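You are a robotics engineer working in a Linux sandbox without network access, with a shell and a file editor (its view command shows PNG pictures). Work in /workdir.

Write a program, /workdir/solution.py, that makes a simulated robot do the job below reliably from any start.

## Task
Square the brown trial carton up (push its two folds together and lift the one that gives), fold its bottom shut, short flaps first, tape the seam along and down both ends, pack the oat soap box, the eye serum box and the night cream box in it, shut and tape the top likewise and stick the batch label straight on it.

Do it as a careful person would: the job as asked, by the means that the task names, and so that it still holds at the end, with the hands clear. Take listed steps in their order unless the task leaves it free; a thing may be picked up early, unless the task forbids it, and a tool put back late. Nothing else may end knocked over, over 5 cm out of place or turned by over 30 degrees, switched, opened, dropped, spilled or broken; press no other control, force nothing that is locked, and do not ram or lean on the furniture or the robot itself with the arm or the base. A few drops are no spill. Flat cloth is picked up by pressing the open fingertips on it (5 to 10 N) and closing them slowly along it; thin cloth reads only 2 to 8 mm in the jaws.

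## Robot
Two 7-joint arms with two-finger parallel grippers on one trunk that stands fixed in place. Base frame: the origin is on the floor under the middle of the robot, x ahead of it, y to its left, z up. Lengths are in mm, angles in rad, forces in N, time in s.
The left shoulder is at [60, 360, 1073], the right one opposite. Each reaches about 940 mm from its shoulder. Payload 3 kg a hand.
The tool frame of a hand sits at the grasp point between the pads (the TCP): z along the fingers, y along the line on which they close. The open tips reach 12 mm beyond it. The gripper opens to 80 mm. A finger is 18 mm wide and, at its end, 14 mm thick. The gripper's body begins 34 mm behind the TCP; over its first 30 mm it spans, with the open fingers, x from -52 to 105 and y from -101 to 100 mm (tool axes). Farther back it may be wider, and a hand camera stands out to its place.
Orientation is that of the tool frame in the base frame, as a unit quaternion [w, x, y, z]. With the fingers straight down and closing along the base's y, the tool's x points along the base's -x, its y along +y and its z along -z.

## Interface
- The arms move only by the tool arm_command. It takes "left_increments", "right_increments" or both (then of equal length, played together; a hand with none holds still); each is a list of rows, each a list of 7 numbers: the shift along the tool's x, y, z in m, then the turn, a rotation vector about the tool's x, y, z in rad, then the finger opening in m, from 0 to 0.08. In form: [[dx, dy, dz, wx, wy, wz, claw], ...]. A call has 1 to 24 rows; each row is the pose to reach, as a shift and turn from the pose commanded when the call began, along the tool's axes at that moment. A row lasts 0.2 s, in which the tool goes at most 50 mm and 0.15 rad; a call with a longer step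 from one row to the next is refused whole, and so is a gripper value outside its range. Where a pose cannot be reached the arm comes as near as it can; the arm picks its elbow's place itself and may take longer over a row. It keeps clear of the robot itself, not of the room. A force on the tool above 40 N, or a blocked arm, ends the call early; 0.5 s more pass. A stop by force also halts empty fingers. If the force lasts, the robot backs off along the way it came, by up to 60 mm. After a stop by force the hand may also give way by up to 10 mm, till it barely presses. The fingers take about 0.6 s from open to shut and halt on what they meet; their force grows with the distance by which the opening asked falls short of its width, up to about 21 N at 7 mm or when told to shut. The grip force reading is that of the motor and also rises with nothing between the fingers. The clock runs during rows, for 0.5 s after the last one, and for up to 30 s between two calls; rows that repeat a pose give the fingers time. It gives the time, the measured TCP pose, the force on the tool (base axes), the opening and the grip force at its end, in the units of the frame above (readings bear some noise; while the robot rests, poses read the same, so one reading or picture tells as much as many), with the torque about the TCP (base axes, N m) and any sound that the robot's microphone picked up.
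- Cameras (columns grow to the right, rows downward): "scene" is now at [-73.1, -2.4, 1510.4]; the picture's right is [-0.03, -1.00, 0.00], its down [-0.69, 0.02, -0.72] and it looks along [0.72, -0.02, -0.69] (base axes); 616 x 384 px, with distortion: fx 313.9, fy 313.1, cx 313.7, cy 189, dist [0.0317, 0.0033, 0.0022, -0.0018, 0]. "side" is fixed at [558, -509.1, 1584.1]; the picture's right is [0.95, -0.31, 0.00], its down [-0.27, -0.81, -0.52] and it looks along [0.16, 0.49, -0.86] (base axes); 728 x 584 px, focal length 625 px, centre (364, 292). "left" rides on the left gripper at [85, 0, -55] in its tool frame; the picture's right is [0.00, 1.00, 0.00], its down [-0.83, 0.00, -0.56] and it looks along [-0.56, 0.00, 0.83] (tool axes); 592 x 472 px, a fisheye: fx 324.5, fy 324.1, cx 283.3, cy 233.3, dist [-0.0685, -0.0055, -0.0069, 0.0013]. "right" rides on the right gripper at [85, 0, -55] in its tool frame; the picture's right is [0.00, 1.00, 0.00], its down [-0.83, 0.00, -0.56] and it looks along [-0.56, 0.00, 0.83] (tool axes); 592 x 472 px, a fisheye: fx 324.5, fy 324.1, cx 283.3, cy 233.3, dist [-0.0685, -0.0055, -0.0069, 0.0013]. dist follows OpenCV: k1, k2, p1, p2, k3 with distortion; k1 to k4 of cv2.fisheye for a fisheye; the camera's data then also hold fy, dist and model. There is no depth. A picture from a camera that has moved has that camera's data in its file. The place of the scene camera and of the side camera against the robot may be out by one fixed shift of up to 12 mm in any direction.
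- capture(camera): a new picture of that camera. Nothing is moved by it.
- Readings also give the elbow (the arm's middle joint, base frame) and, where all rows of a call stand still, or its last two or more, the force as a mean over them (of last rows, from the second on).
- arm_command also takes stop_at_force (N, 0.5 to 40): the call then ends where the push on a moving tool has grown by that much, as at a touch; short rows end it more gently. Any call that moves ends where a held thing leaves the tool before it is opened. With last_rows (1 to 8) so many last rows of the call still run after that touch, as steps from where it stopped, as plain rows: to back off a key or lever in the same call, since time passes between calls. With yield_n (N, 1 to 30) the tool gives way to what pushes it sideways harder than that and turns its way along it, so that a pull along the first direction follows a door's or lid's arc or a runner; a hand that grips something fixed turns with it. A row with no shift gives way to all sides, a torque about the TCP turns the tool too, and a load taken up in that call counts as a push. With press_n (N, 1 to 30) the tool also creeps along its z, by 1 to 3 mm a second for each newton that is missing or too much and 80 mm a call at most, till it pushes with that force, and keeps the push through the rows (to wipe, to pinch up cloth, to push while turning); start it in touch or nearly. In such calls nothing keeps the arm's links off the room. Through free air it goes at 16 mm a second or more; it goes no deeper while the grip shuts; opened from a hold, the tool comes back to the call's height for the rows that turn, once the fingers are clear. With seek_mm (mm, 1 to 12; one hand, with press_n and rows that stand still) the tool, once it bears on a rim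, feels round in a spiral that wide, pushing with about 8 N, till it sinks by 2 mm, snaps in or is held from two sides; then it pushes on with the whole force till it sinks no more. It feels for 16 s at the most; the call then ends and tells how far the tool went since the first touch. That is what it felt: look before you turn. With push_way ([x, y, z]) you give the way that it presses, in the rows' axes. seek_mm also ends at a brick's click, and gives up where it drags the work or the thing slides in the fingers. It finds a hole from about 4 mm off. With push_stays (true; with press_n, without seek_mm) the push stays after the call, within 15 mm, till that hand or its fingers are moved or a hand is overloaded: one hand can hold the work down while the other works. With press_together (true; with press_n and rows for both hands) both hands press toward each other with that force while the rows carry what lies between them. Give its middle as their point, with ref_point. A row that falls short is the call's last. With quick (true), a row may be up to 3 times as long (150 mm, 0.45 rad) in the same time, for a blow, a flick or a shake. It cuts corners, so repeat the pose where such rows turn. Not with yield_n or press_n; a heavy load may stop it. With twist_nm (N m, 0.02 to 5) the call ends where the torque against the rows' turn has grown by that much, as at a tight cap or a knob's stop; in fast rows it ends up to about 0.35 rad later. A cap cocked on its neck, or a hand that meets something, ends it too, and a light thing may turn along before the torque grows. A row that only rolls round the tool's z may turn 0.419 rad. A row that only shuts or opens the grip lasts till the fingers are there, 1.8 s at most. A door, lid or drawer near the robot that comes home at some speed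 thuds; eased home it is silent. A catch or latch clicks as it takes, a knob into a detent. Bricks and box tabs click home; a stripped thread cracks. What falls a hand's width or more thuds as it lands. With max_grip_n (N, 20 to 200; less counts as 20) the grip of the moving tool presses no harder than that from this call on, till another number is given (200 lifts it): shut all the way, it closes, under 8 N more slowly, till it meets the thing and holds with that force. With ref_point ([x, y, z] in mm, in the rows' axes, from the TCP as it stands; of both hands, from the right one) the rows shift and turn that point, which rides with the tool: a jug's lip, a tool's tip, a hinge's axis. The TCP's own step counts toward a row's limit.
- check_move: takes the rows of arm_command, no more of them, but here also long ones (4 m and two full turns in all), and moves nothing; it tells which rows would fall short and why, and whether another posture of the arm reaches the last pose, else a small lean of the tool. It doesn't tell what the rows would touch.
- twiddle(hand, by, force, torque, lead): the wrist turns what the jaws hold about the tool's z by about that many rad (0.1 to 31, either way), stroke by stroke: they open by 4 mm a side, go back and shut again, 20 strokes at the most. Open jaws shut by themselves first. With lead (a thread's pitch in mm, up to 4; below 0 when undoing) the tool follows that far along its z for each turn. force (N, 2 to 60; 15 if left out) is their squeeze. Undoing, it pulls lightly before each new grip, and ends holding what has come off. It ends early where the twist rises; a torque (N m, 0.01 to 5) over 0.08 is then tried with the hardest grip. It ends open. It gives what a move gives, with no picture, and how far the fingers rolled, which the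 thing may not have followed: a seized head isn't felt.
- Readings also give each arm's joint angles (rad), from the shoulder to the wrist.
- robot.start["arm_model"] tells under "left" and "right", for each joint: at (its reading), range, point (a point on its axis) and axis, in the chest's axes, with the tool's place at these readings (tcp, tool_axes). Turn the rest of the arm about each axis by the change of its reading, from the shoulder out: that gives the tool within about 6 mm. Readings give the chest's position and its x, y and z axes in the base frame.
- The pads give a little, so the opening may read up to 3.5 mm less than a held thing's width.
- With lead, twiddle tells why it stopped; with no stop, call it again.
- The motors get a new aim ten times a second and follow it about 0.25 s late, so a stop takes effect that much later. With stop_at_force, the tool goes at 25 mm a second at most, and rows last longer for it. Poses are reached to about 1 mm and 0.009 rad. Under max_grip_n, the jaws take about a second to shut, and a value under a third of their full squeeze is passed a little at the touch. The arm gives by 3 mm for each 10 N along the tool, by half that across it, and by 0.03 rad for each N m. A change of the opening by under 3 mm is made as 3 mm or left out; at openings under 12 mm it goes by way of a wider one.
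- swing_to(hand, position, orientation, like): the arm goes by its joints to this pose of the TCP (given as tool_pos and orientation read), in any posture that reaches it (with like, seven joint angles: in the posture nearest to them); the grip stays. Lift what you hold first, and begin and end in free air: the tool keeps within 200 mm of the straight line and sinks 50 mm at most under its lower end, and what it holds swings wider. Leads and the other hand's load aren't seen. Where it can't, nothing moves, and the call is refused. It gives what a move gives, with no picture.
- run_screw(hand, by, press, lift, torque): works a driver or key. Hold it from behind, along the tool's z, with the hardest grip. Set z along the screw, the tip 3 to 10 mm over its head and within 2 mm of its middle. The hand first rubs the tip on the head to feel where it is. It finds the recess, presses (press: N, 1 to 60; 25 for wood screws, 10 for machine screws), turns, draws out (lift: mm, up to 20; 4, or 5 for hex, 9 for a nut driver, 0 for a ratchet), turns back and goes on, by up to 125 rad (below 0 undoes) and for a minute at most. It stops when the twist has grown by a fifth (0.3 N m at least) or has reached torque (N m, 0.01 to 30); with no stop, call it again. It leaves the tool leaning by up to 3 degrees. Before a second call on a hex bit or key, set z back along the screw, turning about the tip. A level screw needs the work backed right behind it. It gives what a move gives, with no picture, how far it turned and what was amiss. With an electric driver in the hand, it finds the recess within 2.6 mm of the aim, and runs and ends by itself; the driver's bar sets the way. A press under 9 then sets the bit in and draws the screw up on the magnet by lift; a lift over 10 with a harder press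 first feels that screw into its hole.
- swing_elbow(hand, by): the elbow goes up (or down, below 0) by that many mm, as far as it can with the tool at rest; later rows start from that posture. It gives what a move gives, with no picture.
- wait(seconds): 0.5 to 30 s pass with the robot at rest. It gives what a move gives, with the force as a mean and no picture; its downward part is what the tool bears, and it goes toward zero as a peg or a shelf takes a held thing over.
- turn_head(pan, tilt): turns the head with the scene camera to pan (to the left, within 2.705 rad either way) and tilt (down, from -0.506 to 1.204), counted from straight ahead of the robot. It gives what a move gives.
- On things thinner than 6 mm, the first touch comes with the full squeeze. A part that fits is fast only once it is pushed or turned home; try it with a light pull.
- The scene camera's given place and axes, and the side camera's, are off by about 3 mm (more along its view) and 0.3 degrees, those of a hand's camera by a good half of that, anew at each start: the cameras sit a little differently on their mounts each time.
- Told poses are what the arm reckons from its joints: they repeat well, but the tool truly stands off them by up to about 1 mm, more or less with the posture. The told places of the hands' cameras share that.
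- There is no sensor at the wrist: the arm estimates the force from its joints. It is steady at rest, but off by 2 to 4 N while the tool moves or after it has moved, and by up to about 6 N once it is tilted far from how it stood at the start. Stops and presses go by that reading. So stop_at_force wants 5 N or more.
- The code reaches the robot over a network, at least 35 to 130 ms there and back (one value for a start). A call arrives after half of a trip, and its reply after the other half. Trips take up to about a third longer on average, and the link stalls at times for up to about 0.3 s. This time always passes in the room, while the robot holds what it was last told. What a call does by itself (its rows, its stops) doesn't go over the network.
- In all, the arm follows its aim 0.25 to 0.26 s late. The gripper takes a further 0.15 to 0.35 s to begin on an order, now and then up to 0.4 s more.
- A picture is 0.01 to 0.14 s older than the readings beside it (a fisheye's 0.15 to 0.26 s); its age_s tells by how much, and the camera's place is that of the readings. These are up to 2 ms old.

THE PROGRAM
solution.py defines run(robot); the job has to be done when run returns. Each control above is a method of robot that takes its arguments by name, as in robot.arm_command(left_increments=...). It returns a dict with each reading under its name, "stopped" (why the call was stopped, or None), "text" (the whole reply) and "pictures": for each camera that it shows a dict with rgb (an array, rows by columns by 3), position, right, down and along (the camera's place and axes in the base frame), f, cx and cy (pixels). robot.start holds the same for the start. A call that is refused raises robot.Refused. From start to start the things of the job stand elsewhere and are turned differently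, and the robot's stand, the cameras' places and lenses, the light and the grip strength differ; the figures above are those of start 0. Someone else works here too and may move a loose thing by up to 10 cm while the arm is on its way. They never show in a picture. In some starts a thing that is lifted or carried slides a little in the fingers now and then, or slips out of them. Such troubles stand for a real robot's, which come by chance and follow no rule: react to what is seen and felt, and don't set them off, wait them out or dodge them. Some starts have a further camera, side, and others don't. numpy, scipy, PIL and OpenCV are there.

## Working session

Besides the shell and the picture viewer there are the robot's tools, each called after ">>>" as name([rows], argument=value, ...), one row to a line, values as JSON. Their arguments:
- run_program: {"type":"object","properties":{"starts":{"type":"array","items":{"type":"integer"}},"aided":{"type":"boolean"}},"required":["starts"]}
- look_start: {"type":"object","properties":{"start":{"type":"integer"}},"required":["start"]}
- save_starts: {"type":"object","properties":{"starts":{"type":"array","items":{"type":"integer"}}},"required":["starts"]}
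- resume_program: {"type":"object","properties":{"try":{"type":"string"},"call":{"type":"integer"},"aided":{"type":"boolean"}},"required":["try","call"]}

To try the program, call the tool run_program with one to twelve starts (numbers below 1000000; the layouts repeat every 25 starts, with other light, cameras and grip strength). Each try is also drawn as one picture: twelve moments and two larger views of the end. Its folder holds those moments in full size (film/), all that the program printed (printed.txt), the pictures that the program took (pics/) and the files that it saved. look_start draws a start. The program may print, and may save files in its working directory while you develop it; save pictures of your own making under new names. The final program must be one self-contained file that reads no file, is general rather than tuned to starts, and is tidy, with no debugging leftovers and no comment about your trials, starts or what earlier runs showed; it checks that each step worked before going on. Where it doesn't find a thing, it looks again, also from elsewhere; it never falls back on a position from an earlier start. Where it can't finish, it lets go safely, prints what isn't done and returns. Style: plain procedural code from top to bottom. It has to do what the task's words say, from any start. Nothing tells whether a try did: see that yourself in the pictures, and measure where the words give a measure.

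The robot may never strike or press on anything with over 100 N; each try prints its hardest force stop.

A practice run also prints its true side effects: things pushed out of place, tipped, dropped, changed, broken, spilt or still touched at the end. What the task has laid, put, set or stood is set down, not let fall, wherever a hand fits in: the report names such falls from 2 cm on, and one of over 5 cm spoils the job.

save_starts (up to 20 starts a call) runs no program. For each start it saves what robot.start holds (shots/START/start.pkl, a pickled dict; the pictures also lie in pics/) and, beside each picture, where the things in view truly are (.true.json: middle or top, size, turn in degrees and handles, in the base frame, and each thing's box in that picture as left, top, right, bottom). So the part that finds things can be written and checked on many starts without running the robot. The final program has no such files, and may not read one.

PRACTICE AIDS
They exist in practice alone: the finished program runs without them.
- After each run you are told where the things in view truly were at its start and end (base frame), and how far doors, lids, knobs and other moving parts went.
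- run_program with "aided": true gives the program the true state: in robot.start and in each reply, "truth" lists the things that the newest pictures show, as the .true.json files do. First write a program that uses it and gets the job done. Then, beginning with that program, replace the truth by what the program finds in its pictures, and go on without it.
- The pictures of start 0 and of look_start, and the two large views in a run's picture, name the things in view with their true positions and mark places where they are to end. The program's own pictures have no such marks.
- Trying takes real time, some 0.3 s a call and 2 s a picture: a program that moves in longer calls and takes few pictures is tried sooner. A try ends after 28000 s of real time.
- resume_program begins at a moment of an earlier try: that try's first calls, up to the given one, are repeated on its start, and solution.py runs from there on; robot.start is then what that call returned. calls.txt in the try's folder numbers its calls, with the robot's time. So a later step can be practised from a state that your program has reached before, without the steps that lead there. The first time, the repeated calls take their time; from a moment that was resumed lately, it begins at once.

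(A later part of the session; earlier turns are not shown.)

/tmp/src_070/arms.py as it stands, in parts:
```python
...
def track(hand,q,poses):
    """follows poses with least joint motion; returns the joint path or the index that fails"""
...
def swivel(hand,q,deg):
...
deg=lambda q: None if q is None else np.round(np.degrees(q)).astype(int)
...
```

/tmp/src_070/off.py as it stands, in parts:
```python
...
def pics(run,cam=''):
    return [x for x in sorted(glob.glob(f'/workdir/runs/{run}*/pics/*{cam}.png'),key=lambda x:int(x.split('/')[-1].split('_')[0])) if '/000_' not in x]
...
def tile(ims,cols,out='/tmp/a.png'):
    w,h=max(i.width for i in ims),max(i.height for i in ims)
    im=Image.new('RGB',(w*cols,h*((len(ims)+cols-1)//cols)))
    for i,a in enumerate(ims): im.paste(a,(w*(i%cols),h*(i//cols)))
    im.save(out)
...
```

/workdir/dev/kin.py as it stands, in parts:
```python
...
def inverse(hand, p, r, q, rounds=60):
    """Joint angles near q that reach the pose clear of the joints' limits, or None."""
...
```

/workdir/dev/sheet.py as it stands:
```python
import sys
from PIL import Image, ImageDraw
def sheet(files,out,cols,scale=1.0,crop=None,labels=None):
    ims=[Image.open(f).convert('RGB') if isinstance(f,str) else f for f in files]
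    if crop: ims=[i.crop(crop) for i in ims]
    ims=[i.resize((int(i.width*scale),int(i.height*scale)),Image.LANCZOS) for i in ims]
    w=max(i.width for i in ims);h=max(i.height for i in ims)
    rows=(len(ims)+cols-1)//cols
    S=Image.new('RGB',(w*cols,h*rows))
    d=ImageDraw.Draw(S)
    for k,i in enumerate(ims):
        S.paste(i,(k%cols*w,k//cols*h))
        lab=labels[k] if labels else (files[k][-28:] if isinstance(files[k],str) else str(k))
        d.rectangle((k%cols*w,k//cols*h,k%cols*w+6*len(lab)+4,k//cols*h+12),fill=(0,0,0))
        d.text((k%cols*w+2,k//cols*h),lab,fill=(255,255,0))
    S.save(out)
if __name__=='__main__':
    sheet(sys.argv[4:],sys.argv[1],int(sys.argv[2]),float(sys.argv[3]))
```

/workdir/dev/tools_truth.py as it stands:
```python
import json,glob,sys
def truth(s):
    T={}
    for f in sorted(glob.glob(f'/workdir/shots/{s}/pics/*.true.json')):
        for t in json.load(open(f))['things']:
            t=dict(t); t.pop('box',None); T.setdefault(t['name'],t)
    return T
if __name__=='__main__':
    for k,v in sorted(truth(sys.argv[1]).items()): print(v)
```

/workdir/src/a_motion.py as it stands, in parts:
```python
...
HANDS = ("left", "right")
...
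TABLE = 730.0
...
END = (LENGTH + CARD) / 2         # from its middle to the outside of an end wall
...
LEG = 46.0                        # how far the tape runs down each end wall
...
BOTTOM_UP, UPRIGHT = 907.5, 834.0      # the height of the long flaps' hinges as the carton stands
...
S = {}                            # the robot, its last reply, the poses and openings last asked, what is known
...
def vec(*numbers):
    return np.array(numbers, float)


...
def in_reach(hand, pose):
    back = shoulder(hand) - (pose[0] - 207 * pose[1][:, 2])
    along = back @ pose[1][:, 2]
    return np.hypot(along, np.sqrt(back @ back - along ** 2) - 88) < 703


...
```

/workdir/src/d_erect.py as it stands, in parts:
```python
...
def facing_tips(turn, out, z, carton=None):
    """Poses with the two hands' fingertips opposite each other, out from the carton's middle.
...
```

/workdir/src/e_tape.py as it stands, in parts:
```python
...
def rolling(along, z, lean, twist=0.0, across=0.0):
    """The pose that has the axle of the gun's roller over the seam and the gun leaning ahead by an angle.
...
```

```bash
cd /workdir; cat runs/079_start14/log.txt | cut -c1-200
```

```text
across 0
    roller @241 [ 22.7  -0.2 932.7] e [ 0.6 -0.2 -0.4] F [-0.3 -6.2] M 0.24 T 0.09 g22.0 R [-3.5 17.4] 
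    roller @242 [ 20.2  -0.3 925.4] e [-1.9 -0.3  5.3] F [ 0.2 -0.9] M -0.53 T -0.65 g22.0 R [-3.3 17.4] 
    roller @243 [ 22.6  -0.2 932.3] e [ 0.5 -0.2 -0.8] F [ 1.2 -6.7] M 0.17 T 0.09 g22.0 R [-3.7 17.9] 
across 1.5
    roller @244 [ 22.5   1.2 932.7] e [ 0.5 -0.3 -0.4] F [ 0.5 -6.3] M 0.13 T 0.09 g22.0 R [-3.5 17.5] 
    roller @245 [ 19.2   1.3 925.4] e [-2.9 -0.2  5.2] F [0.6 2.3] M -0.68 T -0.72 g22.0 R [-2.8 16.9] 
    roller @246 [ 22.6   1.5 932.8] e [ 0.5  0.  -0.4] F [ 1.2 -5.7] M 0.26 T 0.08 g22.0 R [-3.7 17.6] 
across 3
    roller @247 [ 22.3   3.2 932.6] e [ 0.2  0.2 -0.5] F [-0.9 -6.3] M 0.27 T 0.09 g22.0 R [-3.5 17.4] 
    roller @248 [ 18.7   2.8 925.5] e [-3.4 -0.2  5.4] F [3.  1.9] M -0.50 T -0.69 g22.0 R [-2.9 17.2] 
    roller @249 [ 21.9   3.6 932.4] e [-0.2  0.6 -0.7] F [ 1.5 -5.7] M 0.21 T 0.07 g22.0 R [-3.4 17.6] 
across 4.5
    roller @250 [ 22.6   4.5 932.8] e [ 0.6 -0.  -0.3] F [-0.7 -6.4] M 0.17 T 0.09 g22.0 R [-3.2 17.3] 
    roller @251 [ 19.3   4.6 925.5] e [-2.8  0.1  5.3] F [2.1 0.4] M -0.75 T -0.72 g22.0 R [-2.6 16.8] 
    roller @252 [ 22.7   5.  931.9] e [ 0.6  0.5 -1.2] F [ 0.5 -7.9] M -0.07 T 0.13 g22.0 R [-3.1 17.3] 
across 6
    roller @253 [ 22.7   6.  932.4] e [ 0.6  0.  -0.7] F [ 0.5 -7.2] M 0.10 T 0.09 g22.0 R [-3.4 17.3] 
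    roller @254 [ 19.3   6.  925.1] e [-2.8  0.   5. ] F [0.4 0.8] M -0.67 T -0.69 g22.0 R [-2.9 17.4] 
    roller @255 [ 22.1   6.1 932.2] e [ 0.   0.1 -0.9] F [ 1.7 -6.7] M 0.16 T 0.13 g22.0 R [-3.7 17.8] 
across 8
    roller @256 [ 23.2   8.2 932.4] e [ 1.2  0.2 -0.7] F [ 0.1 -5.5] M 0.22 T 0.09 g22.0 R [-3.4 17.7] 
    roller @257 [ 19.3   8.3 925.3] e [-2.8  0.3  5.1] F [1.8 3. ] M -0.65 T -0.72 g22.0 R [-2.7 17.1] 
    roller @258 [ 22.7   8.7 932.5] e [ 0.7  0.7 -0.6] F [ 1.  -6.6] M 0.15 T 0.13 g22.0 R [-3.  17.3] 
across 10
    roller @259 [ 22.9  10.  932.9] e [ 0.8 -0.  -0.2] F [ 1.  -6.7] M 0.24 T 0.09 g22.0 R [-2.9 17.1] 
    roller @260 [ 19.2  10.2 925.6] e [-2.9  0.2  5.5] F [0.7 2.5] M -0.58 T -0.69 g22.0 R [-3.  17.2] 
    roller @261 [ 23.2  10.5 932.1] e [ 1.1  0.5 -1. ] F [ 0.3 -6.3] M 0.16 T 0.10 g22.0 R [-3.2 17.3] 
across 14
    roller @262 [ 22.6  14.4 933.1] e [0.5 0.4 0. ] F [ 0.8 -6.8] M 0.24 T 0.09 g22.0 R [-3.3 17.3] 
    roller @263 [ 18.4  13.6 925.3] e [-3.6 -0.4  5.2] F [1.9 1.4] M -0.60 T -0.69 g22.0 R [-3.  17.3] r
time_s: 520.3
left_tool_pos: [801.7, 134.5, 1079.2]
left_orientation: [0.54, 0.706, -0.031, 0.457]
left_wrist_force: [1.2, 1.5, 1.4]
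left_moment: [-0.38, 0.46, -0.06]
left_finger_gap: 22.0
left_gripper_force: 31.0
left_joint angles: [-0.08, 0.515, 0.3, 1.716, 2.08, 0.857, 1.496]
left_elbow: [286.1, 354.0, 1308.8]
right_tool_pos: [630.1, 4.7, 922.1]
right_orientation: [0.07, -0.323, 0.944, 0.023]
right_wrist_force: [-3.6, -0.3, 17.3]
right_moment: [-0.28, -0.08, 0.11]
right_finger_gap: 68.5
right_gripper_force: 0.1
right_joint angles: [0.478, 0.492, 0.098, 1.824, -0.052, 0.682, -0.061]
right_elbow: [253.0, -251.0, 1313.0]
left joints allow a turn about the tool's z of: [5.236, -0.524]
chest position: [-0.5, -0.1, 1072.9]
chest axes: [[1.0, 0.0, 0.0005], [0.0, 1.0, 0.0], [-0.0005, 0.0, 1.0]]
head pan, tilt: [0.0, 0.798]
heard: rip
        gun in hand [-54.2  15.8  -9.4] [array([ 38.3,  -1.6, -21. ])]
    T  @265 bb=90 bt=1 bw=91 fb=90 ft=1 lb=90 rb=91 rt=-0 rw=89 | C [644.0, 116.0, 856.0] y-142 t90 | inside [691.0, 55.0, 901.0] y-142 tNone
END @265 t=520.3 real=81
```

```bash
cd /workdir/src; ./mk.py dev '
top=BOTTOM_UP+1.5
travel("right", astride(top + 90), top + 150, claw=70)
follow({"right": [astride(top + 60), astride(top - 10)]}, step=8)
follow({"left": [rolling(40, top + 110, 45, across=120), rolling(25, top + 50, 45)]}, turn=0.1)
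S["sounds"] = []
print(S["carton"]); gun_in_hand()
def at(z, across, camber):
    p, r = rolling(25, z, 45, 0, across)
    r2 = r @ turned(Y, camber)
    return p + r @ ROLLER - r2 @ ROLLER, r2
for across, camber in ((-5, 0), (-10, 0), (14, 0), (0, 2), (0, 4), (0, 6), (0, -3)):
    print("across", across, "camber", camber)
    follow({"left": [at(top + 22, across, camber)]}, step=10)
    follow({"left": [at(top + 9, across, camber)]}, step=4); roller(); gun_in_hand()
    if "rip" in S["sounds"]: break
    follow({"left": [at(top + 22, across, camber)]}, step=10)
peek(); snapshot("right")
' 077_start14 tack_flaps
```

```text
resume 077_start14 call 237
```

>>> resume_program(try="077_start14", call=237, aided=true)

```text
start 14: the program ran to its end; ended at 505 s after 18 calls; force stops 0; side effects: tc carton back bottom is still touched; tc carton front bottom is still touched; tc gun is still touched; picture: runs/080_start14/film.png
truly, at the start (base frame, mm): brown trial carton middle [699.0, 92.0, 732.0], turned -84.0 degrees; oat soap box middle [766.0, -399.0, 745.0], turned -45.0 degrees; brown trial carton inside top [655.0, 87.0, 808.0], turned -84.0 degrees; eye serum box middle [888.0, -244.0, 747.0], turned 36.0 degrees; night cream box middle [671.0, -263.0, 750.0], turned -152.0 degrees; batch label middle [713.0, 311.0, 805.0], turned -93.0 degrees; label feeder middle [739.0, 310.0, 767.0], turned -93.0 degrees; brown trial carton left bottom flap middle [611.0, 118.0, 738.0], turned to 0.0 degrees (shut 90.0, open 0.0); brown trial carton right bottom flap middle [634.0, -101.0, 734.0], turned to -0.0 degrees (shut 90.0, open 0.0); brown trial carton left wall middle [696.0, 127.0, 738.0], turned to 2.0 degrees (shut 90.0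, open 0.0); brown trial carton front bottom flap middle [611.0, 82.0, 732.0], turned to 0.0 degrees (shut 90.0, open 0.0); brown trial carton back bottom flap middle [627.0, -67.0, 741.0], turned to 0.0 degrees (shut 90.0, open 0.0); brown trial carton right wall middle [719.0, -92.0, 734.0], turned to 2.0 degrees (shut 90.0, open 0.0); brown trial carton back wall middle [715.0, -57.0, 741.0], turned to 178.0 degrees (shut 90.0, open 0.0); brown trial carton left top flap middle [780.0, 136.0, 738.0], turned to 0.0 degrees (shut 90.0, open 0.0); brown trial carton front top flap middle [788.0, 101.0, 732.0], turned to 0.0 degrees (shut 90.0, open 0.0)
truly, at the end (base frame, mm): brown trial carton middle [644.0, 116.0, 856.0], turned -142.0 degrees; oat soap box middle [659.0, -510.0, 745.0], turned 1.0 degrees; brown trial carton inside top [691.0, 56.0, 901.0], turned -142.0 degrees; eye serum box middle [846.0, -510.0, 747.0], turned 0.0 degrees; night cream box middle [747.0, -509.0, 750.0], turned 180.0 degrees; batch label middle [713.0, 311.0, 805.0], turned -93.0 degrees; brown trial carton right bottom flap middle [632.0, 9.0, 903.0], turned to 90.6 degrees (shut 90.0, open 0.0); brown trial carton right wall middle [602.0, -14.0, 856.0], turned to 89.0 degrees (shut 90.0, open 0.0); blue tape gun middle [755.0, 111.0, 1054.0], turned -132.0 degrees; brown trial carton back bottom flap middle [713.0, 24.0, 907.0], turned to 90.3 degrees (shut 90.0, open 0.0); brown trial carton front bottom flap middle [667.0, 86.0, 907.0], turned to 90.4 degrees (shut 90.0, open 0.0); brown trial carton back wall middle [737.0, -7.0, 856.0], turned to 91.0 degrees (shut 90.0, open 0.0); brown trial carton left bottom flap middle [748.0, 100.0, 903.0], turned to 90.3 degrees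 (shut 90.0, open 0.0); brown trial carton right top flap middle [602.0, -14.0, 771.0], turned to -0.0 degrees (shut 90.0, open 0.0); brown trial carton back top flap middle [736.0, -6.0, 768.0], turned to 0.9 degrees (shut 90.0, open 0.0); brown trial carton front top flap middle [644.0, 116.0, 768.0], turned to 0.9 degrees (shut 90.0, open 0.0)
truly, parts that move: brown trial carton left bottom flap turns from 90 (shut) to 0 (open) degrees: 0 at the start, 0 to 90.3 on the way, 90.3 at the end; brown trial carton right bottom flap turns from 90 (shut) to 0 (open) degrees: -0 at the start, -0 to 90.6 on the way, 90.6 at the end; brown trial carton left wall turns from 90 (shut) to 0 (open) degrees: 2 at the start, 2 to 89 on the way, 89 at the end; brown trial carton front bottom flap turns from 90 (shut) to 0 (open) degrees: 0 at the start, 0 to 90.4 on the way, 90.4 at the end; brown trial carton back bottom flap turns from 90 (shut) to 0 (open) degrees: 0 at the start, 0 to 90.3 on the way, 90.3 at the end; brown trial carton right wall turns from 90 (shut) to 0 (open) degrees: 2 at the start, 2 to 89 on the way, 89 at the end; brown trial carton back wall turns from 90 (shut) to 0 (open) degrees: 178 at the start, 91 to 178 on the way, 91 at the end; brown trial carton left top flap turns from 90 (shut) to 0 (open) degrees: 0 at the start, 0 to 0 on the way, 0 at the end
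    T  @253 bb=90 bt=1 bw=91 fb=90 ft=1 lb=90 rb=91 rt=-0 rw=89 | C [644.0, 116.0, 856.0] y-142 t90 | inside [691.0, 56.0, 901.0] y-142 tNone
END @255 t=504.7 real=56
```

```bash
cd /workdir; cat runs/080_start14/log.txt | cut -c1-200
```

```text
(array([691.8,  52.7, 730. ]), np.float64(37.87039791690026))
        gun in hand [-55.3  16.   -9.4] [array([ 37.8,  -0.8, -20.7])]
across -5 camber 0
    roller @243 [ 18.5  -5.  925.6] e [-3.6  0.   5.5] F [1.6 1. ] M -0.56 T -0.67 g22.0 R [-2.4 17.4] 
        gun in hand [-54.8  15.9  -9.2] [array([ 37.7,  -1.6, -20.5])]
across -10 camber 0
    roller @247 [ 19.  -10.1 925.3] e [-3.1 -0.1  5.2] F [ 0.7 -0.3] M -0.34 T -0.67 g22.0 R [-2.4 17.5] 
        gun in hand [-55.   16.5  -9.3] [array([ 38. ,  -1.4, -21.4])]
across 14 camber 0
    roller @251 [ 18.8  14.1 925.6] e [-3.3  0.1  5.5] F [1.3 1.5] M -0.43 T -0.67 g22.0 R [-2.3 17.4] r
        gun in hand [-55.2  16.4  -9.5] [array([ 37.3,  -1.2, -20.9])]
    T  @253 bb=90 bt=1 bw=91 fb=90 ft=1 lb=90 rb=91 rt=-0 rw=89 | C [644.0, 116.0, 856.0] y-142 t90 | inside [691.0, 56.0, 901.0] y-142 tNone
END @255 t=504.7 real=56
```

```bash
cd /workdir; grep -E "droop|gun in hand" runs/077_start12/log.txt runs/077_start21/log.txt runs/077_start14/log.txt | cut -c1-150; cd src;  ./mk.py dev '
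top=BOTTOM_UP+1.5
snapshot("left"); print("ready", handle_distance())
travel("right", astride(top + 90), top + 150, claw=70)
follow({"right": [astride(top + 60), astride(top - 10)]}, step=8)
follow({"left": [rolling(40, top + 110, 45, across=120), rolling(25, top + 50, 45)]}, turn=0.1)
snapshot("right"); print("above", handle_distance()); gun_in_hand()
roll((25, top + 20, 45), step=10)
snapshot("right")
roll((0, top + 20, 45), step=10)
snapshot("right")
' 077_start14 tack_flaps
```

```text
runs/077_start12/log.txt:    [gun up, droop 0.2 24.6] @231 l [714.6 641.2 770.3] e[-0.7 -0.4  0.3] F[ 1.5  0.7 -5.1] g21.8
runs/077_start12/log.txt:        gun in hand [-52.4  17.4 -15. ] [array([ 41.3,   0.4, -15.5])]
runs/077_start12/log.txt:        gun in hand [-55.2  14.   -7.1] [array([ 37.8,   1.5, -20.5])]
runs/077_start12/log.txt:    [gun up, droop 0.3 23.4] @299 l [717.2 641.  769.5] e[-0.3 -0.7 -0.5] F[ 0.4 -0.7 -4.1] g21.8
runs/077_start12/log.txt:        gun in hand [-51.9  17.8 -15.5] [array([ 41.8,   0.6, -16.5])]
runs/077_start12/log.txt:        gun in hand [-56.6  11.5 -14.2] [array([ 38.6,   2.6, -18.5])]
runs/077_start12/log.txt:    [gun up, droop 0.2 24.2] @366 l [718.6 640.9 769.5] e[ 0.4 -0.4 -0.5] F[-0.3  0.1 -4.1] g21.8
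runs/077_start12/log.txt:        gun in hand [-52.5  17.8 -15.7] [array([ 41.2,   0.6, -16.3])]
runs/077_start12/log.txt:        gun in hand [-56.2  13.2  -5.6] [array([ 37.8,   2.3, -20.7])]
runs/077_start21/log.txt:    [gun up, droop 3.0 26.8] @230 l [715.5 495.3 769.7] e[-0.7 -0.2 -0.3] F[ 1.3 -0.3 -7.1] g22.0
runs/077_start21/log.txt:        gun in hand [-50.7  17.6 -13.3] [array([ 42.3,  -0.4, -17.3])]
runs/077_start21/log.txt:        gun in hand [-54.2  15.6  -8.9] [array([ 39.7,   1.1, -19.8])]
runs/077_start21/log.txt:    [gun up, droop 0.0 26.2] @296 l [720.7 496.7 769.6] e[-0.4  0.3 -0.4] F[ 0.3  0.  -4.7] g22.0
runs/077_start21/log.txt:        gun in hand [-49.4  17.2 -15.6] [array([ 43.6,  -0.4, -15.2])]
runs/077_start21/log.txt:        gun in hand [-53.7  14.8 -15.4] [array([ 40. ,   0.9, -18.1])]
runs/077_start21/log.txt:    [gun up, droop 0.0 25.8] @363 l [721.  495.9 769.6] e[-0.2  0.3 -0.4] F[-0.9 -0.8 -5.1] g22.0
runs/077_start21/log.txt:        gun in hand [-50.3  17.7 -16.5] [array([ 43.7,   0.6, -16.3])]
runs/077_start21/log.txt:        gun in hand [-53.8  15.4 -14.4] [array([ 40.3,   2.5, -17.5])]
runs/077_start14/log.txt:    [gun up, droop 0.0 24.9] @230 l [761.9 493.9 769.9] e[-0.6 -0.5 -0.1] F[-1.5  1.8 -4.4] g22.0
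runs/077_start14/log.txt:        gun in hand [-54.7  18.9 -16.2] [array([ 39.5,   0.8, -16. ])]
runs/077_start14/log.txt:        gun in hand [-56.2  13.7 -16. ] [array([ 37.9,  -0.4, -18.7])]
runs/077_start14/log.txt:    [gun up, droop 0.0 23.9] @295 l [765.6 494.  769.6] e[ 0.  -0.5 -0.4] F[-2.   0.6 -4. ] g22.0
runs/077_start14/log.txt:        gun in hand [-54.3  18.5 -16.3] [array([ 39.2,   0.9, -16.5])]
runs/077_start14/log.txt:        gun in hand [-51.7  14.7 -13. ] [array([ 41.6,  -1.7, -16.9])]
runs/077_start14/log.txt:    [gun up, droop 0.0 24.3] @363 l [761.  493.2 769.5] e[-0.3 -0.4 -0.5] F[-2.   0.9 -1. ] g22.0
runs/077_start14/log.txt:        gun in hand [-54.6  18.5 -16.6] [array([ 38.5,   1.3, -16.4])]
runs/077_start14/log.txt:        gun in hand [-57.2  14.4 -16.7] [array([ 36.2,  -0.6, -18. ])]
resume 077_start14 call 237
```

>>> resume_program(try="077_start14", call=237, aided=true)

```text
start 14: the program ran to its end; ended at 504 s after 18 calls; force stops 0; side effects: tc carton back bottom is still touched; tc carton front bottom is still touched; tc gun is still touched; picture: runs/081_start14/film.png
truly, at the start (base frame, mm): brown trial carton middle [699.0, 92.0, 732.0], turned -84.0 degrees; oat soap box middle [766.0, -399.0, 745.0], turned -45.0 degrees; brown trial carton inside top [655.0, 87.0, 808.0], turned -84.0 degrees; eye serum box middle [888.0, -244.0, 747.0], turned 36.0 degrees; night cream box middle [671.0, -263.0, 750.0], turned -152.0 degrees; batch label middle [713.0, 311.0, 805.0], turned -93.0 degrees; label feeder middle [739.0, 310.0, 767.0], turned -93.0 degrees; brown trial carton left bottom flap middle [611.0, 118.0, 738.0], turned to 0.0 degrees (shut 90.0, open 0.0); brown trial carton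 right bottom flap middle [634.0, -101.0, 734.0], turned to -0.0 degrees (shut 90.0, open 0.0); brown trial carton left wall middle [696.0, 127.0, 738.0], turned to 2.0 degrees (shut 90.0, open 0.0); brown trial carton front bottom flap middle [611.0, 82.0, 732.0], turned to 0.0 degrees (shut 90.0, open 0.0); brown trial carton back bottom flap middle [627.0, -67.0, 741.0], turned to 0.0 degrees (shut 90.0, open 0.0); brown trial carton right wall middle [719.0, -92.0, 734.0], turned to 2.0 degrees (shut 90.0, open 0.0); brown trial carton back wall middle [715.0, -57.0, 741.0], turned to 178.0 degrees (shut 90.0, open 0.0); brown trial carton left top flap middle [780.0, 136.0, 738.0], turned to 0.0 degrees (shut 90.0, open 0.0); brown trial carton front top flap middle [788.0, 101.0, 732.0], turned to 0.0 degrees (shut 90.0, open 0.0)
truly, at the end (base frame, mm): brown trial carton middle [644.0, 116.0, 856.0], turned -142.0 degrees; oat soap box middle [659.0, -510.0, 745.0], turned 1.0 degrees; brown trial carton inside top [691.0, 55.0, 901.0], turned -142.0 degrees; eye serum box middle [846.0, -510.0, 747.0], turned 0.0 degrees; night cream box middle [747.0, -509.0, 750.0], turned 180.0 degrees; batch label middle [713.0, 311.0, 805.0], turned -93.0 degrees; brown trial carton right bottom flap middle [633.0, 9.0, 903.0], turned to 90.6 degrees (shut 90.0, open 0.0); brown trial carton right wall middle [602.0, -14.0, 856.0], turned to 89.0 degrees (shut 90.0, open 0.0); blue tape gun middle [745.0, 85.0, 1061.0], turned -132.0 degrees; brown trial carton back bottom flap middle [713.0, 23.0, 907.0], turned to 90.3 degrees (shut 90.0, open 0.0); brown trial carton front bottom flap middle [668.0, 86.0, 907.0], turned to 90.3 degrees (shut 90.0, open 0.0);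 brown trial carton back wall middle [737.0, -7.0, 856.0], turned to 91.0 degrees (shut 90.0, open 0.0); brown trial carton left bottom flap middle [748.0, 100.0, 903.0], turned to 90.3 degrees (shut 90.0, open 0.0); brown trial carton right top flap middle [602.0, -14.0, 772.0], turned to -0.0 degrees (shut 90.0, open 0.0); brown trial carton back top flap middle [736.0, -6.0, 768.0], turned to 1.3 degrees (shut 90.0, open 0.0); brown trial carton front top flap middle [645.0, 115.0, 768.0], turned to 0.6 degrees (shut 90.0, open 0.0)
truly, parts that move: brown trial carton left bottom flap turns from 90 (shut) to 0 (open) degrees: 0 at the start, 0 to 90.3 on the way, 90.3 at the end; brown trial carton right bottom flap turns from 90 (shut) to 0 (open) degrees: -0 at the start, -0 to 90.6 on the way, 90.6 at the end; brown trial carton left wall turns from 90 (shut) to 0 (open) degrees: 2 at the start, 2 to 89 on the way, 89 at the end; brown trial carton front bottom flap turns from 90 (shut) to 0 (open) degrees: 0 at the start, 0 to 90.3 on the way, 90.3 at the end; brown trial carton back bottom flap turns from 90 (shut) to 0 (open) degrees: 0 at the start, 0 to 90.3 on the way, 90.3 at the end; brown trial carton right wall turns from 90 (shut) to 0 (open) degrees: 2 at the start, 2 to 89 on the way, 89 at the end; brown trial carton back wall turns from 90 (shut) to 0 (open) degrees: 178 at the start, 91 to 178 on the way, 91 at the end; brown trial carton left top flap turns from 90 (shut) to 0 (open) degrees: 0 at the start, 0 to 0 on the way, 0 at the end
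    roller @253 [ -3.1  -0.7 931. ] e [-0.2 -0.7 -0.1] F [ 0.7 -4.7] M 0.23 T 0.01 g22.0 R [-3.4 16.2] 
END @255 t=503.5 real=50
```

```bash
cd /workdir; cat runs/081_start14/log.txt | cut -c1-200; ls runs/081_start14/pics/*.png; cd src; python3 -c "
exec(open('off.py').read())
f=[x for x in pics('081') if 'scene' not in x]
tile([Image.open(x) for x in f],3)
"
```

```text
ready 13.614262560777957
above 16.06630538731272
        gun in hand [-55.1  16.4  -9.5] [array([ 37.9,  -1.2, -21.4])]
    roller @250 [ 21.5  -0.2 931.2] e [-0.5 -0.2  0.1] F [ 0.8 -7.4] M 0.36 T 0.01 g22.0 R [-4.1 16.8] 
    roller @253 [ -3.1  -0.7 931. ] e [-0.2 -0.7 -0.1] F [ 0.7 -4.7] M 0.23 T 0.01 g22.0 R [-3.4 16.2] 
END @255 t=503.5 real=50
runs/081_start14/pics/281_right.png
runs/081_start14/pics/283_left.png
runs/081_start14/pics/285_left.png
runs/081_start14/pics/290_right.png
runs/081_start14/pics/292_left.png
runs/081_start14/pics/293_scene.png
runs/081_start14/pics/296_right.png
runs/081_start14/pics/299_right.png
```

View /tmp/a.png

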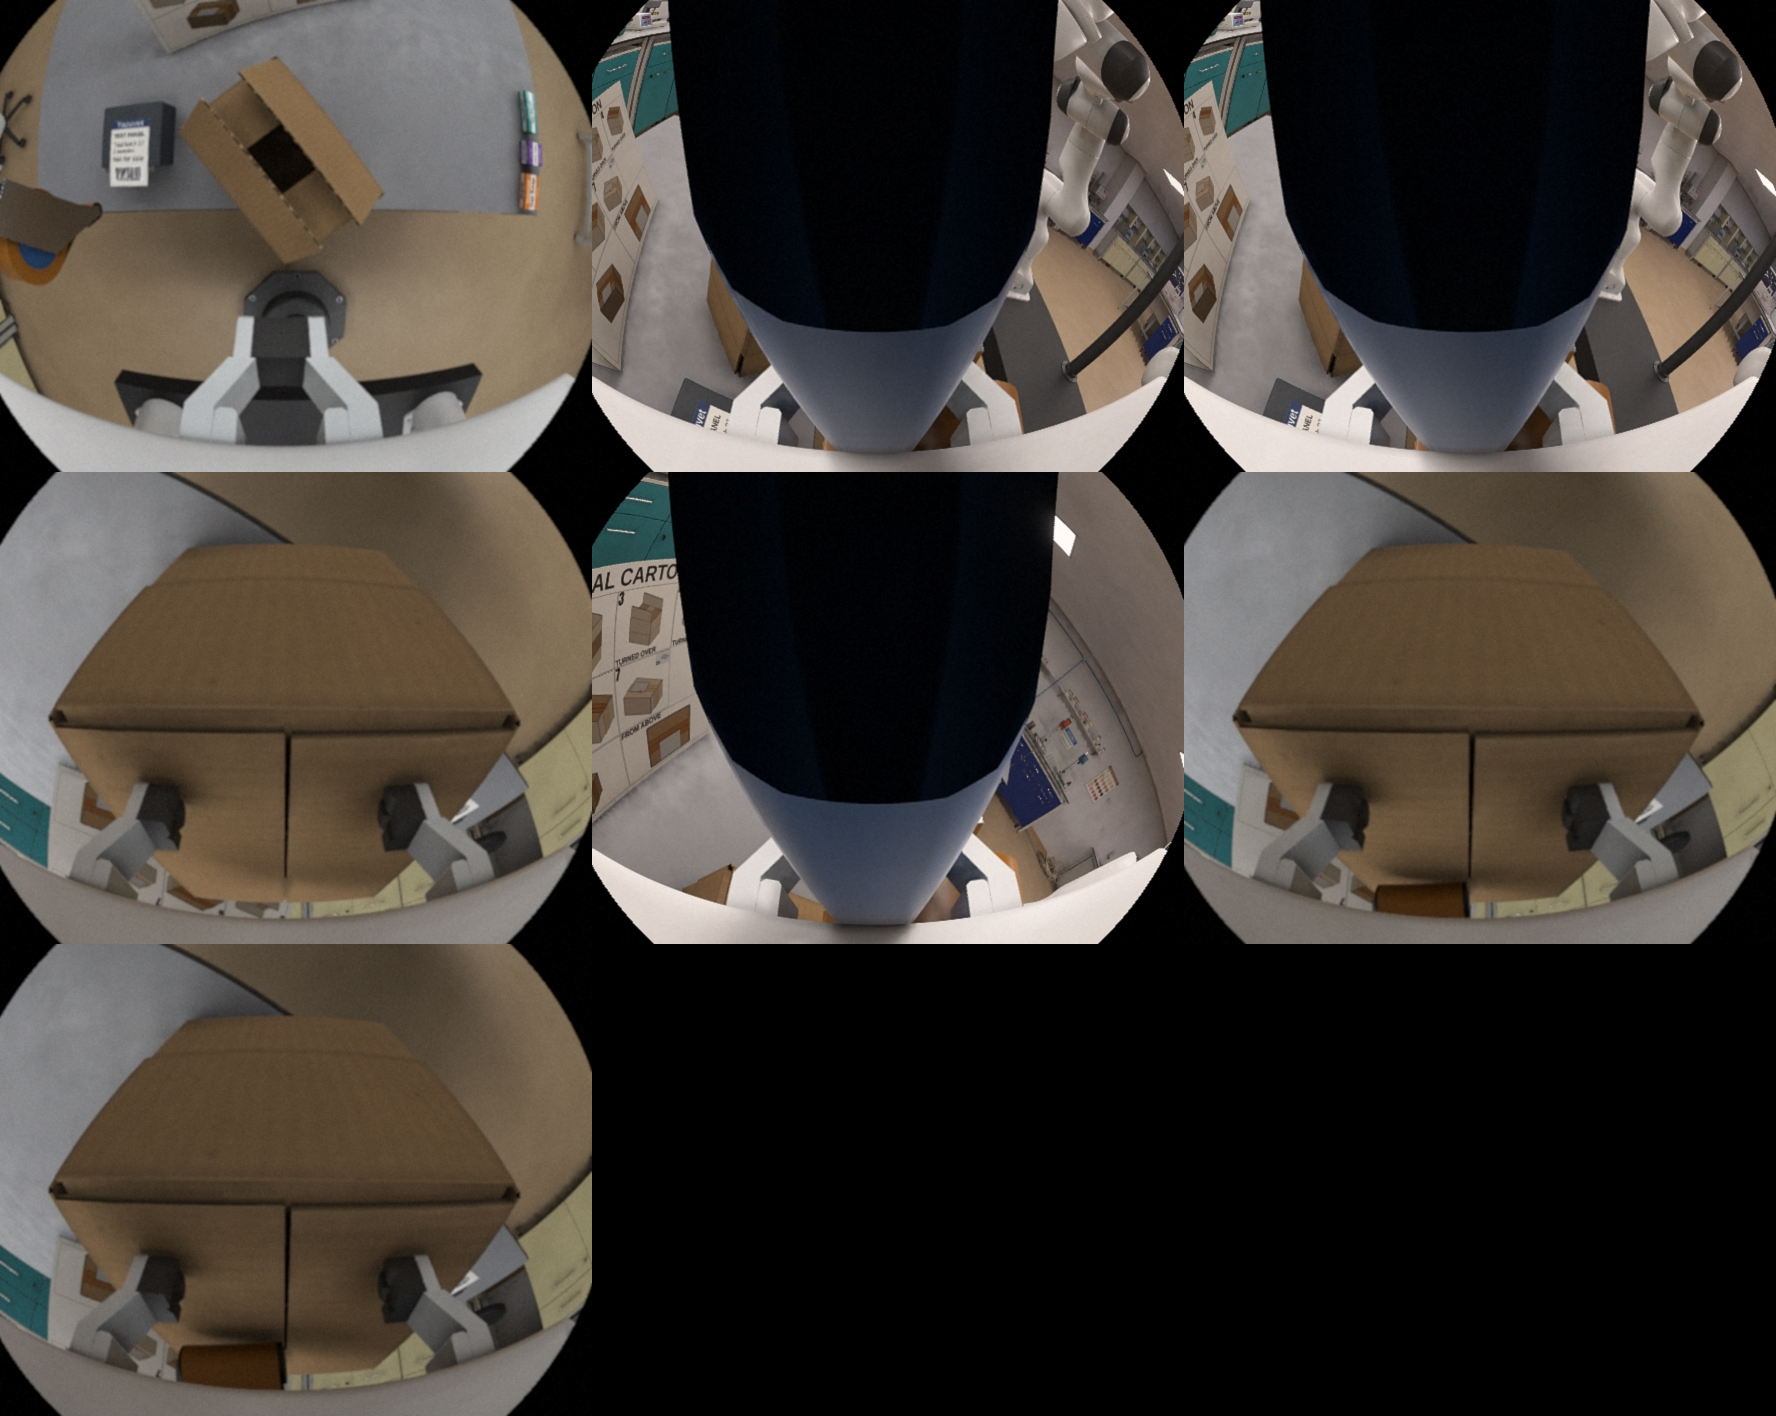

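```bash
cd /workdir/src; cat > /tmp/k1.py <<'E'
exec(open('/workdir/src/arms.py').read())
import itertools
q0=np.radians([-2,33,15,92,108,48,95])
for wx,slant,droop in itertools.product((655,697),(38,45),(0,7)):
    S['carton']=vec(wx,55,TABLE),slant; S['droop']=droop
    for hinge in (BOTTOM_UP,UPRIGHT):
        top=hinge+1.5
        out=[]
        for sw in (-10,10,30,50):
            q=inverse('left',*rolling(25,top+12,45),q0)
            q=swivel('left',q,sw)
            path=track('left',q,[rolling(END-6,top+5,41),rolling(END+20,top-18,50),rolling(END+13,top-18,50,0)])
            out.append((sw,None if path[-1] is None else tuple(deg(path[-1])[[3,4,5,6]])))
        print(wx,slant,droop,hinge,*[f"{a}:{b and list(map(int,b))}" for a,b in out])
print(swivel('left',q0,None), swivel('left',np.radians([-4,56,10,61,96,54,116]),None), swivel('left',np.radians([-9,56,21,63,90,50,118]),None))
E
python3 /tmp/k1.py; cd ..; for s in 0 3 17 24 14 12 21 9; do echo "$s: $(awk '{n=split($0,a,"[][]"); m=split(a[4],j," "); if (j[7]>mx && j[5]>60) {mx=j[7]; l=$0}} END{print l}' runs/077_start$s/joints.txt | cut -c1-90)"; done
```

```text
655 38 0 907.5 -10:[87, 128, 66, 102] 10:[85, 110, 51, 94] 30:[84, 95, 38, 91] 50:[84, 82, 28, 92]
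655 38 0 834.0 -10:[85, 130, 68, 96] 10:[83, 113, 55, 89] 30:[82, 98, 42, 85] 50:[82, 85, 32, 85]
655 38 7 907.5 -10:[83, 119, 68, 107] 10:[82, 99, 52, 102] 30:[82, 82, 39, 102] 50:[82, 69, 31, 105]
655 38 7 834.0 -10:[82, 121, 69, 102] 10:[80, 103, 55, 97] 30:[80, 86, 42, 96] 50:[80, 73, 34, 97]
655 45 0 907.5 -10:[95, 134, 64, 97] 10:[93, 118, 47, 86] 30:[91, 106, 33, 80] 50:[90, 94, 21, 77]
655 45 0 834.0 -10:[94, 136, 66, 92] 10:[92, 122, 53, 81] 30:[90, 109, 39, 75] 50:[89, 97, 27, 71]
655 45 7 907.5 -10:[93, 125, 64, 103] 10:[91, 107, 47, 95] 30:[90, 92, 33, 92] 50:[90, 80, 24, 93]
655 45 7 834.0 -10:[91, 127, 66, 97] 10:[89, 111, 51, 89] 30:[88, 97, 38, 86] 50:[88, 84, 27, 86]
697 38 0 907.5 -10:[73, 125, 62, 107] 10:[71, 107, 50, 101] 30:[70, 90, 39, 99] 50:[71, 76, 31, 100]
697 38 0 834.0 -10:[71, 128, 64, 102] 10:[69, 110, 53, 96] 30:[68, 94, 42, 94] 50:[68, 79, 34, 94]
697 38 7 907.5 -10:[69, 116, 64, 113] 10:[67, 96, 52, 109] 30:[68, 77, 41, 110] 50:[69, 62, 34, 113]
697 38 7 834.0 -10:[66, 119, 65, 107] 10:[65, 100, 54, 104] 30:[65, 82, 44, 104] 50:[66, 67, 37, 106]
697 45 0 907.5 -10:[83, 131, 60, 101] 10:[81, 116, 46, 92] 30:[80, 101, 33, 88] 50:[79, 88, 24, 87]
697 45 0 834.0 -10:[82, 134, 62, 95] 10:[79, 119, 50, 87] 30:[78, 105, 38, 82] 50:[77, 92, 28, 80]
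697 45 7 907.5 -10:[80, 122, 61, 107] 10:[79, 104, 47, 101] 30:[78, 88, 35, 100] 50:[79, 75, 27, 102]
697 45 7 834.0 -10:[79, 125, 63, 101] 10:[77, 108, 50, 96] 30:[76, 92, 38, 93] 50:[77, 78, 29, 94]
8.160641856076637 8.262160028400343 17.27074341750422
0: 287 arm_command [ 868.4  203.8 1029.6] [ -8  45  14  81 104  55 116] [ 339  377 1242] | [6
3: 255 arm_command [ 908.8  215.5 1030.2] [ -6  51  13  71 107  50 116] [ 356  371 1211] | [6
17: 128 arm_command [747.3  84.1 895.9] [  1  59   8  72  77  85 105] [ 373  343 1164] | [ 747
24: 150 arm_command [748.4  97.1 896.7] [  0  59   7  72  77  86 105] [ 373  348 1166] | [ 747
14: 385 arm_command [ 905.8  202.9 1030.3] [ -6  51  14  71 106  50 115] [ 356  370 1211] | [6
12: 254 arm_command [ 877.9  205.9 1030. ] [ -7  45  14  81 110  52 111] [ 340  374 1240] | [5
21: 251 arm_command [ 874.6  195.5 1030.4] [ -6  45  14  79 105  54 110] [ 342  372 1238] | [5
9: 264 arm_command [ 916.1  200.3 1030.5] [ -4  55  11  63  97  54 118] [ 366  365 1188] | [6
```

```bash
cd /workdir/src; cat > /tmp/k2.py <<'E'
exec(open('/workdir/src/arms.py').read())
import itertools
q0=np.radians([-2,33,15,92,108,48,95])
S['droop']=7
for wx,slant in itertools.product((655,697),(35,38,41,44)):
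    S['carton']=vec(wx,55,TABLE),slant
    for hinge in (BOTTOM_UP,UPRIGHT):
        top=hinge+1.5; low=top+6
        q=swivel('left',inverse('left',*rolling(25,top+12,45),q0),8)
        stops=[(END-6,low-3,41),(END+20,top-18,50),(END+13,top-LEG,50,6),(END+13,top-LEG,30,6),(END+30,top+60,35),(0,top+60,10),(-END-28,top+50,10),(-END-13,top-LEG,15,-14),(-END-13,top-3,15,-14),(-END+6,top+17,41),(0,low,41),(END-6,low-3,41),(END+13,top-LEG,50,6)]
        path=track('left',q,[rolling(*s) for s in stops])
        if path[-1] is None: print(wx,slant,hinge,'fails at',stops[len(path)-1]); continue
        P=deg(np.array(path))
        print(wx,slant,hinge,'min',P.min(0),'max',P.max(0), 'last',P[-1])
        # fold reach
    print('   fold reach',[[in_reach(h,p) for h,p in zip(HANDS,facing_tips(t,o,hinge+z))] for t,o,z in ((0,132,100),(0,130,46),(90,150,90),(90,152,32),(90,121,11))])
E
python3 /tmp/k2.py; grep -E "^(28[0-9]|29[0-9]|30[0-9]) " ../runs/077_start0/joints.txt | cut -c1-100
```

```text
655 35 907.5 min [-6 -4 12 76 96 33 22] max [ 10  48  27 129 146  57 109] last [ -6  48  13  77  99  57 109]
655 35 834.0 min [ -5   3  11  74 100  39  14] max [ 10  55  26 130 149  58 104] last [ -5  55  12  74 101  58 104]
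   fold reach [[np.True_, np.True_], [np.True_, np.True_], [np.True_, np.True_], [np.True_, np.True_], [np.True_, np.True_]]
655 38 907.5 min [-7 -2 12 80 99 30 18] max [ 10  45  28 128 151  55 106] last [ -7  45  13  81 102  55 106]
655 38 834.0 min [ -6   4  11  78 103  37  11] max [ 11  53  26 128 153  57 101] last [ -6  53  12  79 104  57 101]
   fold reach [[np.True_, np.True_], [np.True_, np.True_], [np.True_, np.True_], [np.True_, np.True_], [np.True_, np.True_]]
655 41 907.5 min [ -9  -1  14  84 102  27  14] max [ 10  43  28 126 157  53 103] last [ -9  43  15  85 105  53 103]
655 41 834.0 min [ -7   5  12  83 107  36   8] max [ 12  50  25 127 159  55  98] last [ -7  50  13  83 107  55  98]
   fold reach [[np.True_, np.True_], [np.True_, np.True_], [np.True_, np.True_], [np.True_, np.True_], [np.True_, np.True_]]
655 44 907.5 fails at (-141.0, 959.0, 10)
655 44 834.0 fails at (-141.0, 885.5, 10)
   fold reach [[np.True_, np.True_], [np.True_, np.True_], [np.True_, np.True_], [np.True_, np.True_], [np.True_, np.True_]]
697 35 907.5 fails at (126.0, 863.0, 50, 6)
697 35 834.0 min [-2  9  7 56 97 38 17] max [ 12  65  22 123 145  58 112] last [ -2  65   8  57  98  58 112]
   fold reach [[np.True_, np.True_], [np.True_, np.True_], [np.True_, np.True_], [np.True_, np.True_], [np.True_, np.True_]]
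697 38 907.5 min [-4  4 10 65 95 29 21] max [ 12  54  24 120 147  54 113] last [ -4  54  11  67  98  54 113]
697 38 834.0 min [ -3  10   9  63 100  36  14] max [ 13  61  22 121 150  56 108] last [ -3  61  10  63 101  56 108]
   fold reach [[np.True_, np.True_], [np.True_, np.True_], [np.True_, np.True_], [np.True_, np.True_], [np.True_, np.True_]]
697 41 907.5 min [-5  5 10 71 99 26 17] max [ 14  51  23 119 152  52 109] last [ -5  51  12  72 102  52 109]
697 41 834.0 min [ -4  11   9  69 104  34  11] max [ 14  58  21 120 155  54 104] last [ -4  58  11  69 104  54 104]
   fold reach [[np.True_, np.True_], [np.True_, np.True_], [np.True_, np.True_], [np.True_, np.True_], [np.True_, np.True_]]
697 44 907.5 min [ -6   6  11  76 102  24  13] max [ 15  48  22 118 158  50 106] last [ -6  48  12  77 105  50 106]
697 44 834.0 fails at (-126.0, 789.5, 15, -14)
   fold reach [[np.True_, np.True_], [np.True_, np.True_], [np.True_, np.True_], [np.True_, np.True_], [np.True_, np.True_]]
280 arm_command [ 826.3  170.1 1077. ] [ -5  33  14  92 108  50  92] [ 298  360 1296] | [694.1   0.5
281 arm_command [ 873.7  207.1 1032.2] [ -7  45  12  80 103  54 107] [ 340  375 1240] | [694.1   0.5
282 arm_command [ 868.7  203.2 1030.6] [ -7  44  13  81 104  54 107] [ 338  374 1244] | [694.1   0.5
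283 arm_command [ 868.1  202.7 1030.5] [ -7  44  13  81 104  54 109] [ 338  375 1245] | [694.1   0.5
284 arm_command [ 868.5  202.9 1030.8] [ -7  44  13  81 104  54 111] [ 338  375 1244] | [694.1   0.5
285 arm_command [ 868.6  203.1 1030.8] [ -7  44  13  81 104  54 113] [ 338  376 1243] | [694.1   0.5
286 arm_command [ 868.5  203.  1031. ] [ -7  44  13  81 104  54 115] [ 338  376 1244] | [694.1   0.5
287 arm_command [ 868.4  203.8 1029.6] [ -8  45  14  81 104  55 116] [ 339  377 1242] | [694.1   0.5
288 arm_command [ 868.4  203.  1003.2] [ -8  47  14  80 104  55 115] [ 346  379 1230] | [694.1   0.5
290 arm_command [ 843.1  183.1 1028.3] [ -7  40  15  88 107  53 102] [ 325  372 1263] | [694.1   0.5
291 arm_command [ 834.1  175.7 1035.5] [ -7  38  15  90 108  52  97] [ 317  369 1274] | [694.1   0.5
292 arm_command [ 824.2  168.2 1042.4] [ -5  35  14  93 110  52  93] [ 309  361 1285] | [694.1   0.5
293 arm_command [ 814.6  160.8 1047.4] [ -4  33  14  95 111  51  88] [ 301  359 1293] | [694.1   0.5
294 arm_command [ 805.1  152.9 1052.1] [ -4  31  14  97 113  50  83] [ 294  356 1301] | [694.1   0.5
295 arm_command [ 794.6  144.6 1057.3] [ -3  30  14 100 114  50  79] [ 286  353 1309] | [694.1   0.5
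296 arm_command [ 840.1  181.  1144.6] [ -4  30  12  88 103  48  93] [ 287  358 1308] | [694.    0.7
298 arm_command [ 841.1  181.  1144.1] [ -4  30  12  88 103  48  93] [ 287  358 1308] | [692.9   0.9
299 arm_command [ 690.6  423.4 1068.5] [-13  33   1  70  18 101  23] [ 296  412 1292] | [692.8   0.7
300 arm_command [718.  493.7 829.6] [-10  39  -1  98   1  43  -1] [ 320  409 1265] | [692.7   0.7 96
301 arm_command [718.4 493.3 765.5] [-10  47  -2  97   3  36  -2] [ 342  410 1230] | [692.6   0.6 96
302 arm_command [718.2 493.  746.2] [-10  49  -2  95   3  36  -2] [ 348  412 1217] | [692.6   0.6 96
303 arm_command [718.2 493.1 746.2] [-10  49  -2  95   3  36  -2] [ 348  411 1217] | [692.7   0.6 96
304 arm_command [717.6 493.4 834. ] [-9 39 -3 99  2 43 -2] [ 318  406 1267] | [692.8   0.7 967.9] [ 
305 arm_command [ 540.3  436.4 1076.8] [ -7 -10  -2 130   0  61  -8] [  83  365 1399] | [ 536.9 -387
306 arm_command [ 520.2  430.3 1079.9] [ -7 -14  -2 133  -1  61  -8] [  62  363 1400] | [ 519.5 -430
307 swing_to [ 520.4  430.3 1080. ] [ -7 -14  -2 133  -1  61  -8] [  62  363 1400] | [ 519.6 -430.1 
308 swing_to [ 520.4  430.3 1079.6] [ -7 -14  -2 133  -1  61  -8] [  62  363 1400] | [ 519.7 -430.  
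309 arm_command [ 520.3  430.2 1079.7] [ -7 -14  -2 133  -1  61  -8] [  61  363 1400] | [ 577.7  -50
```

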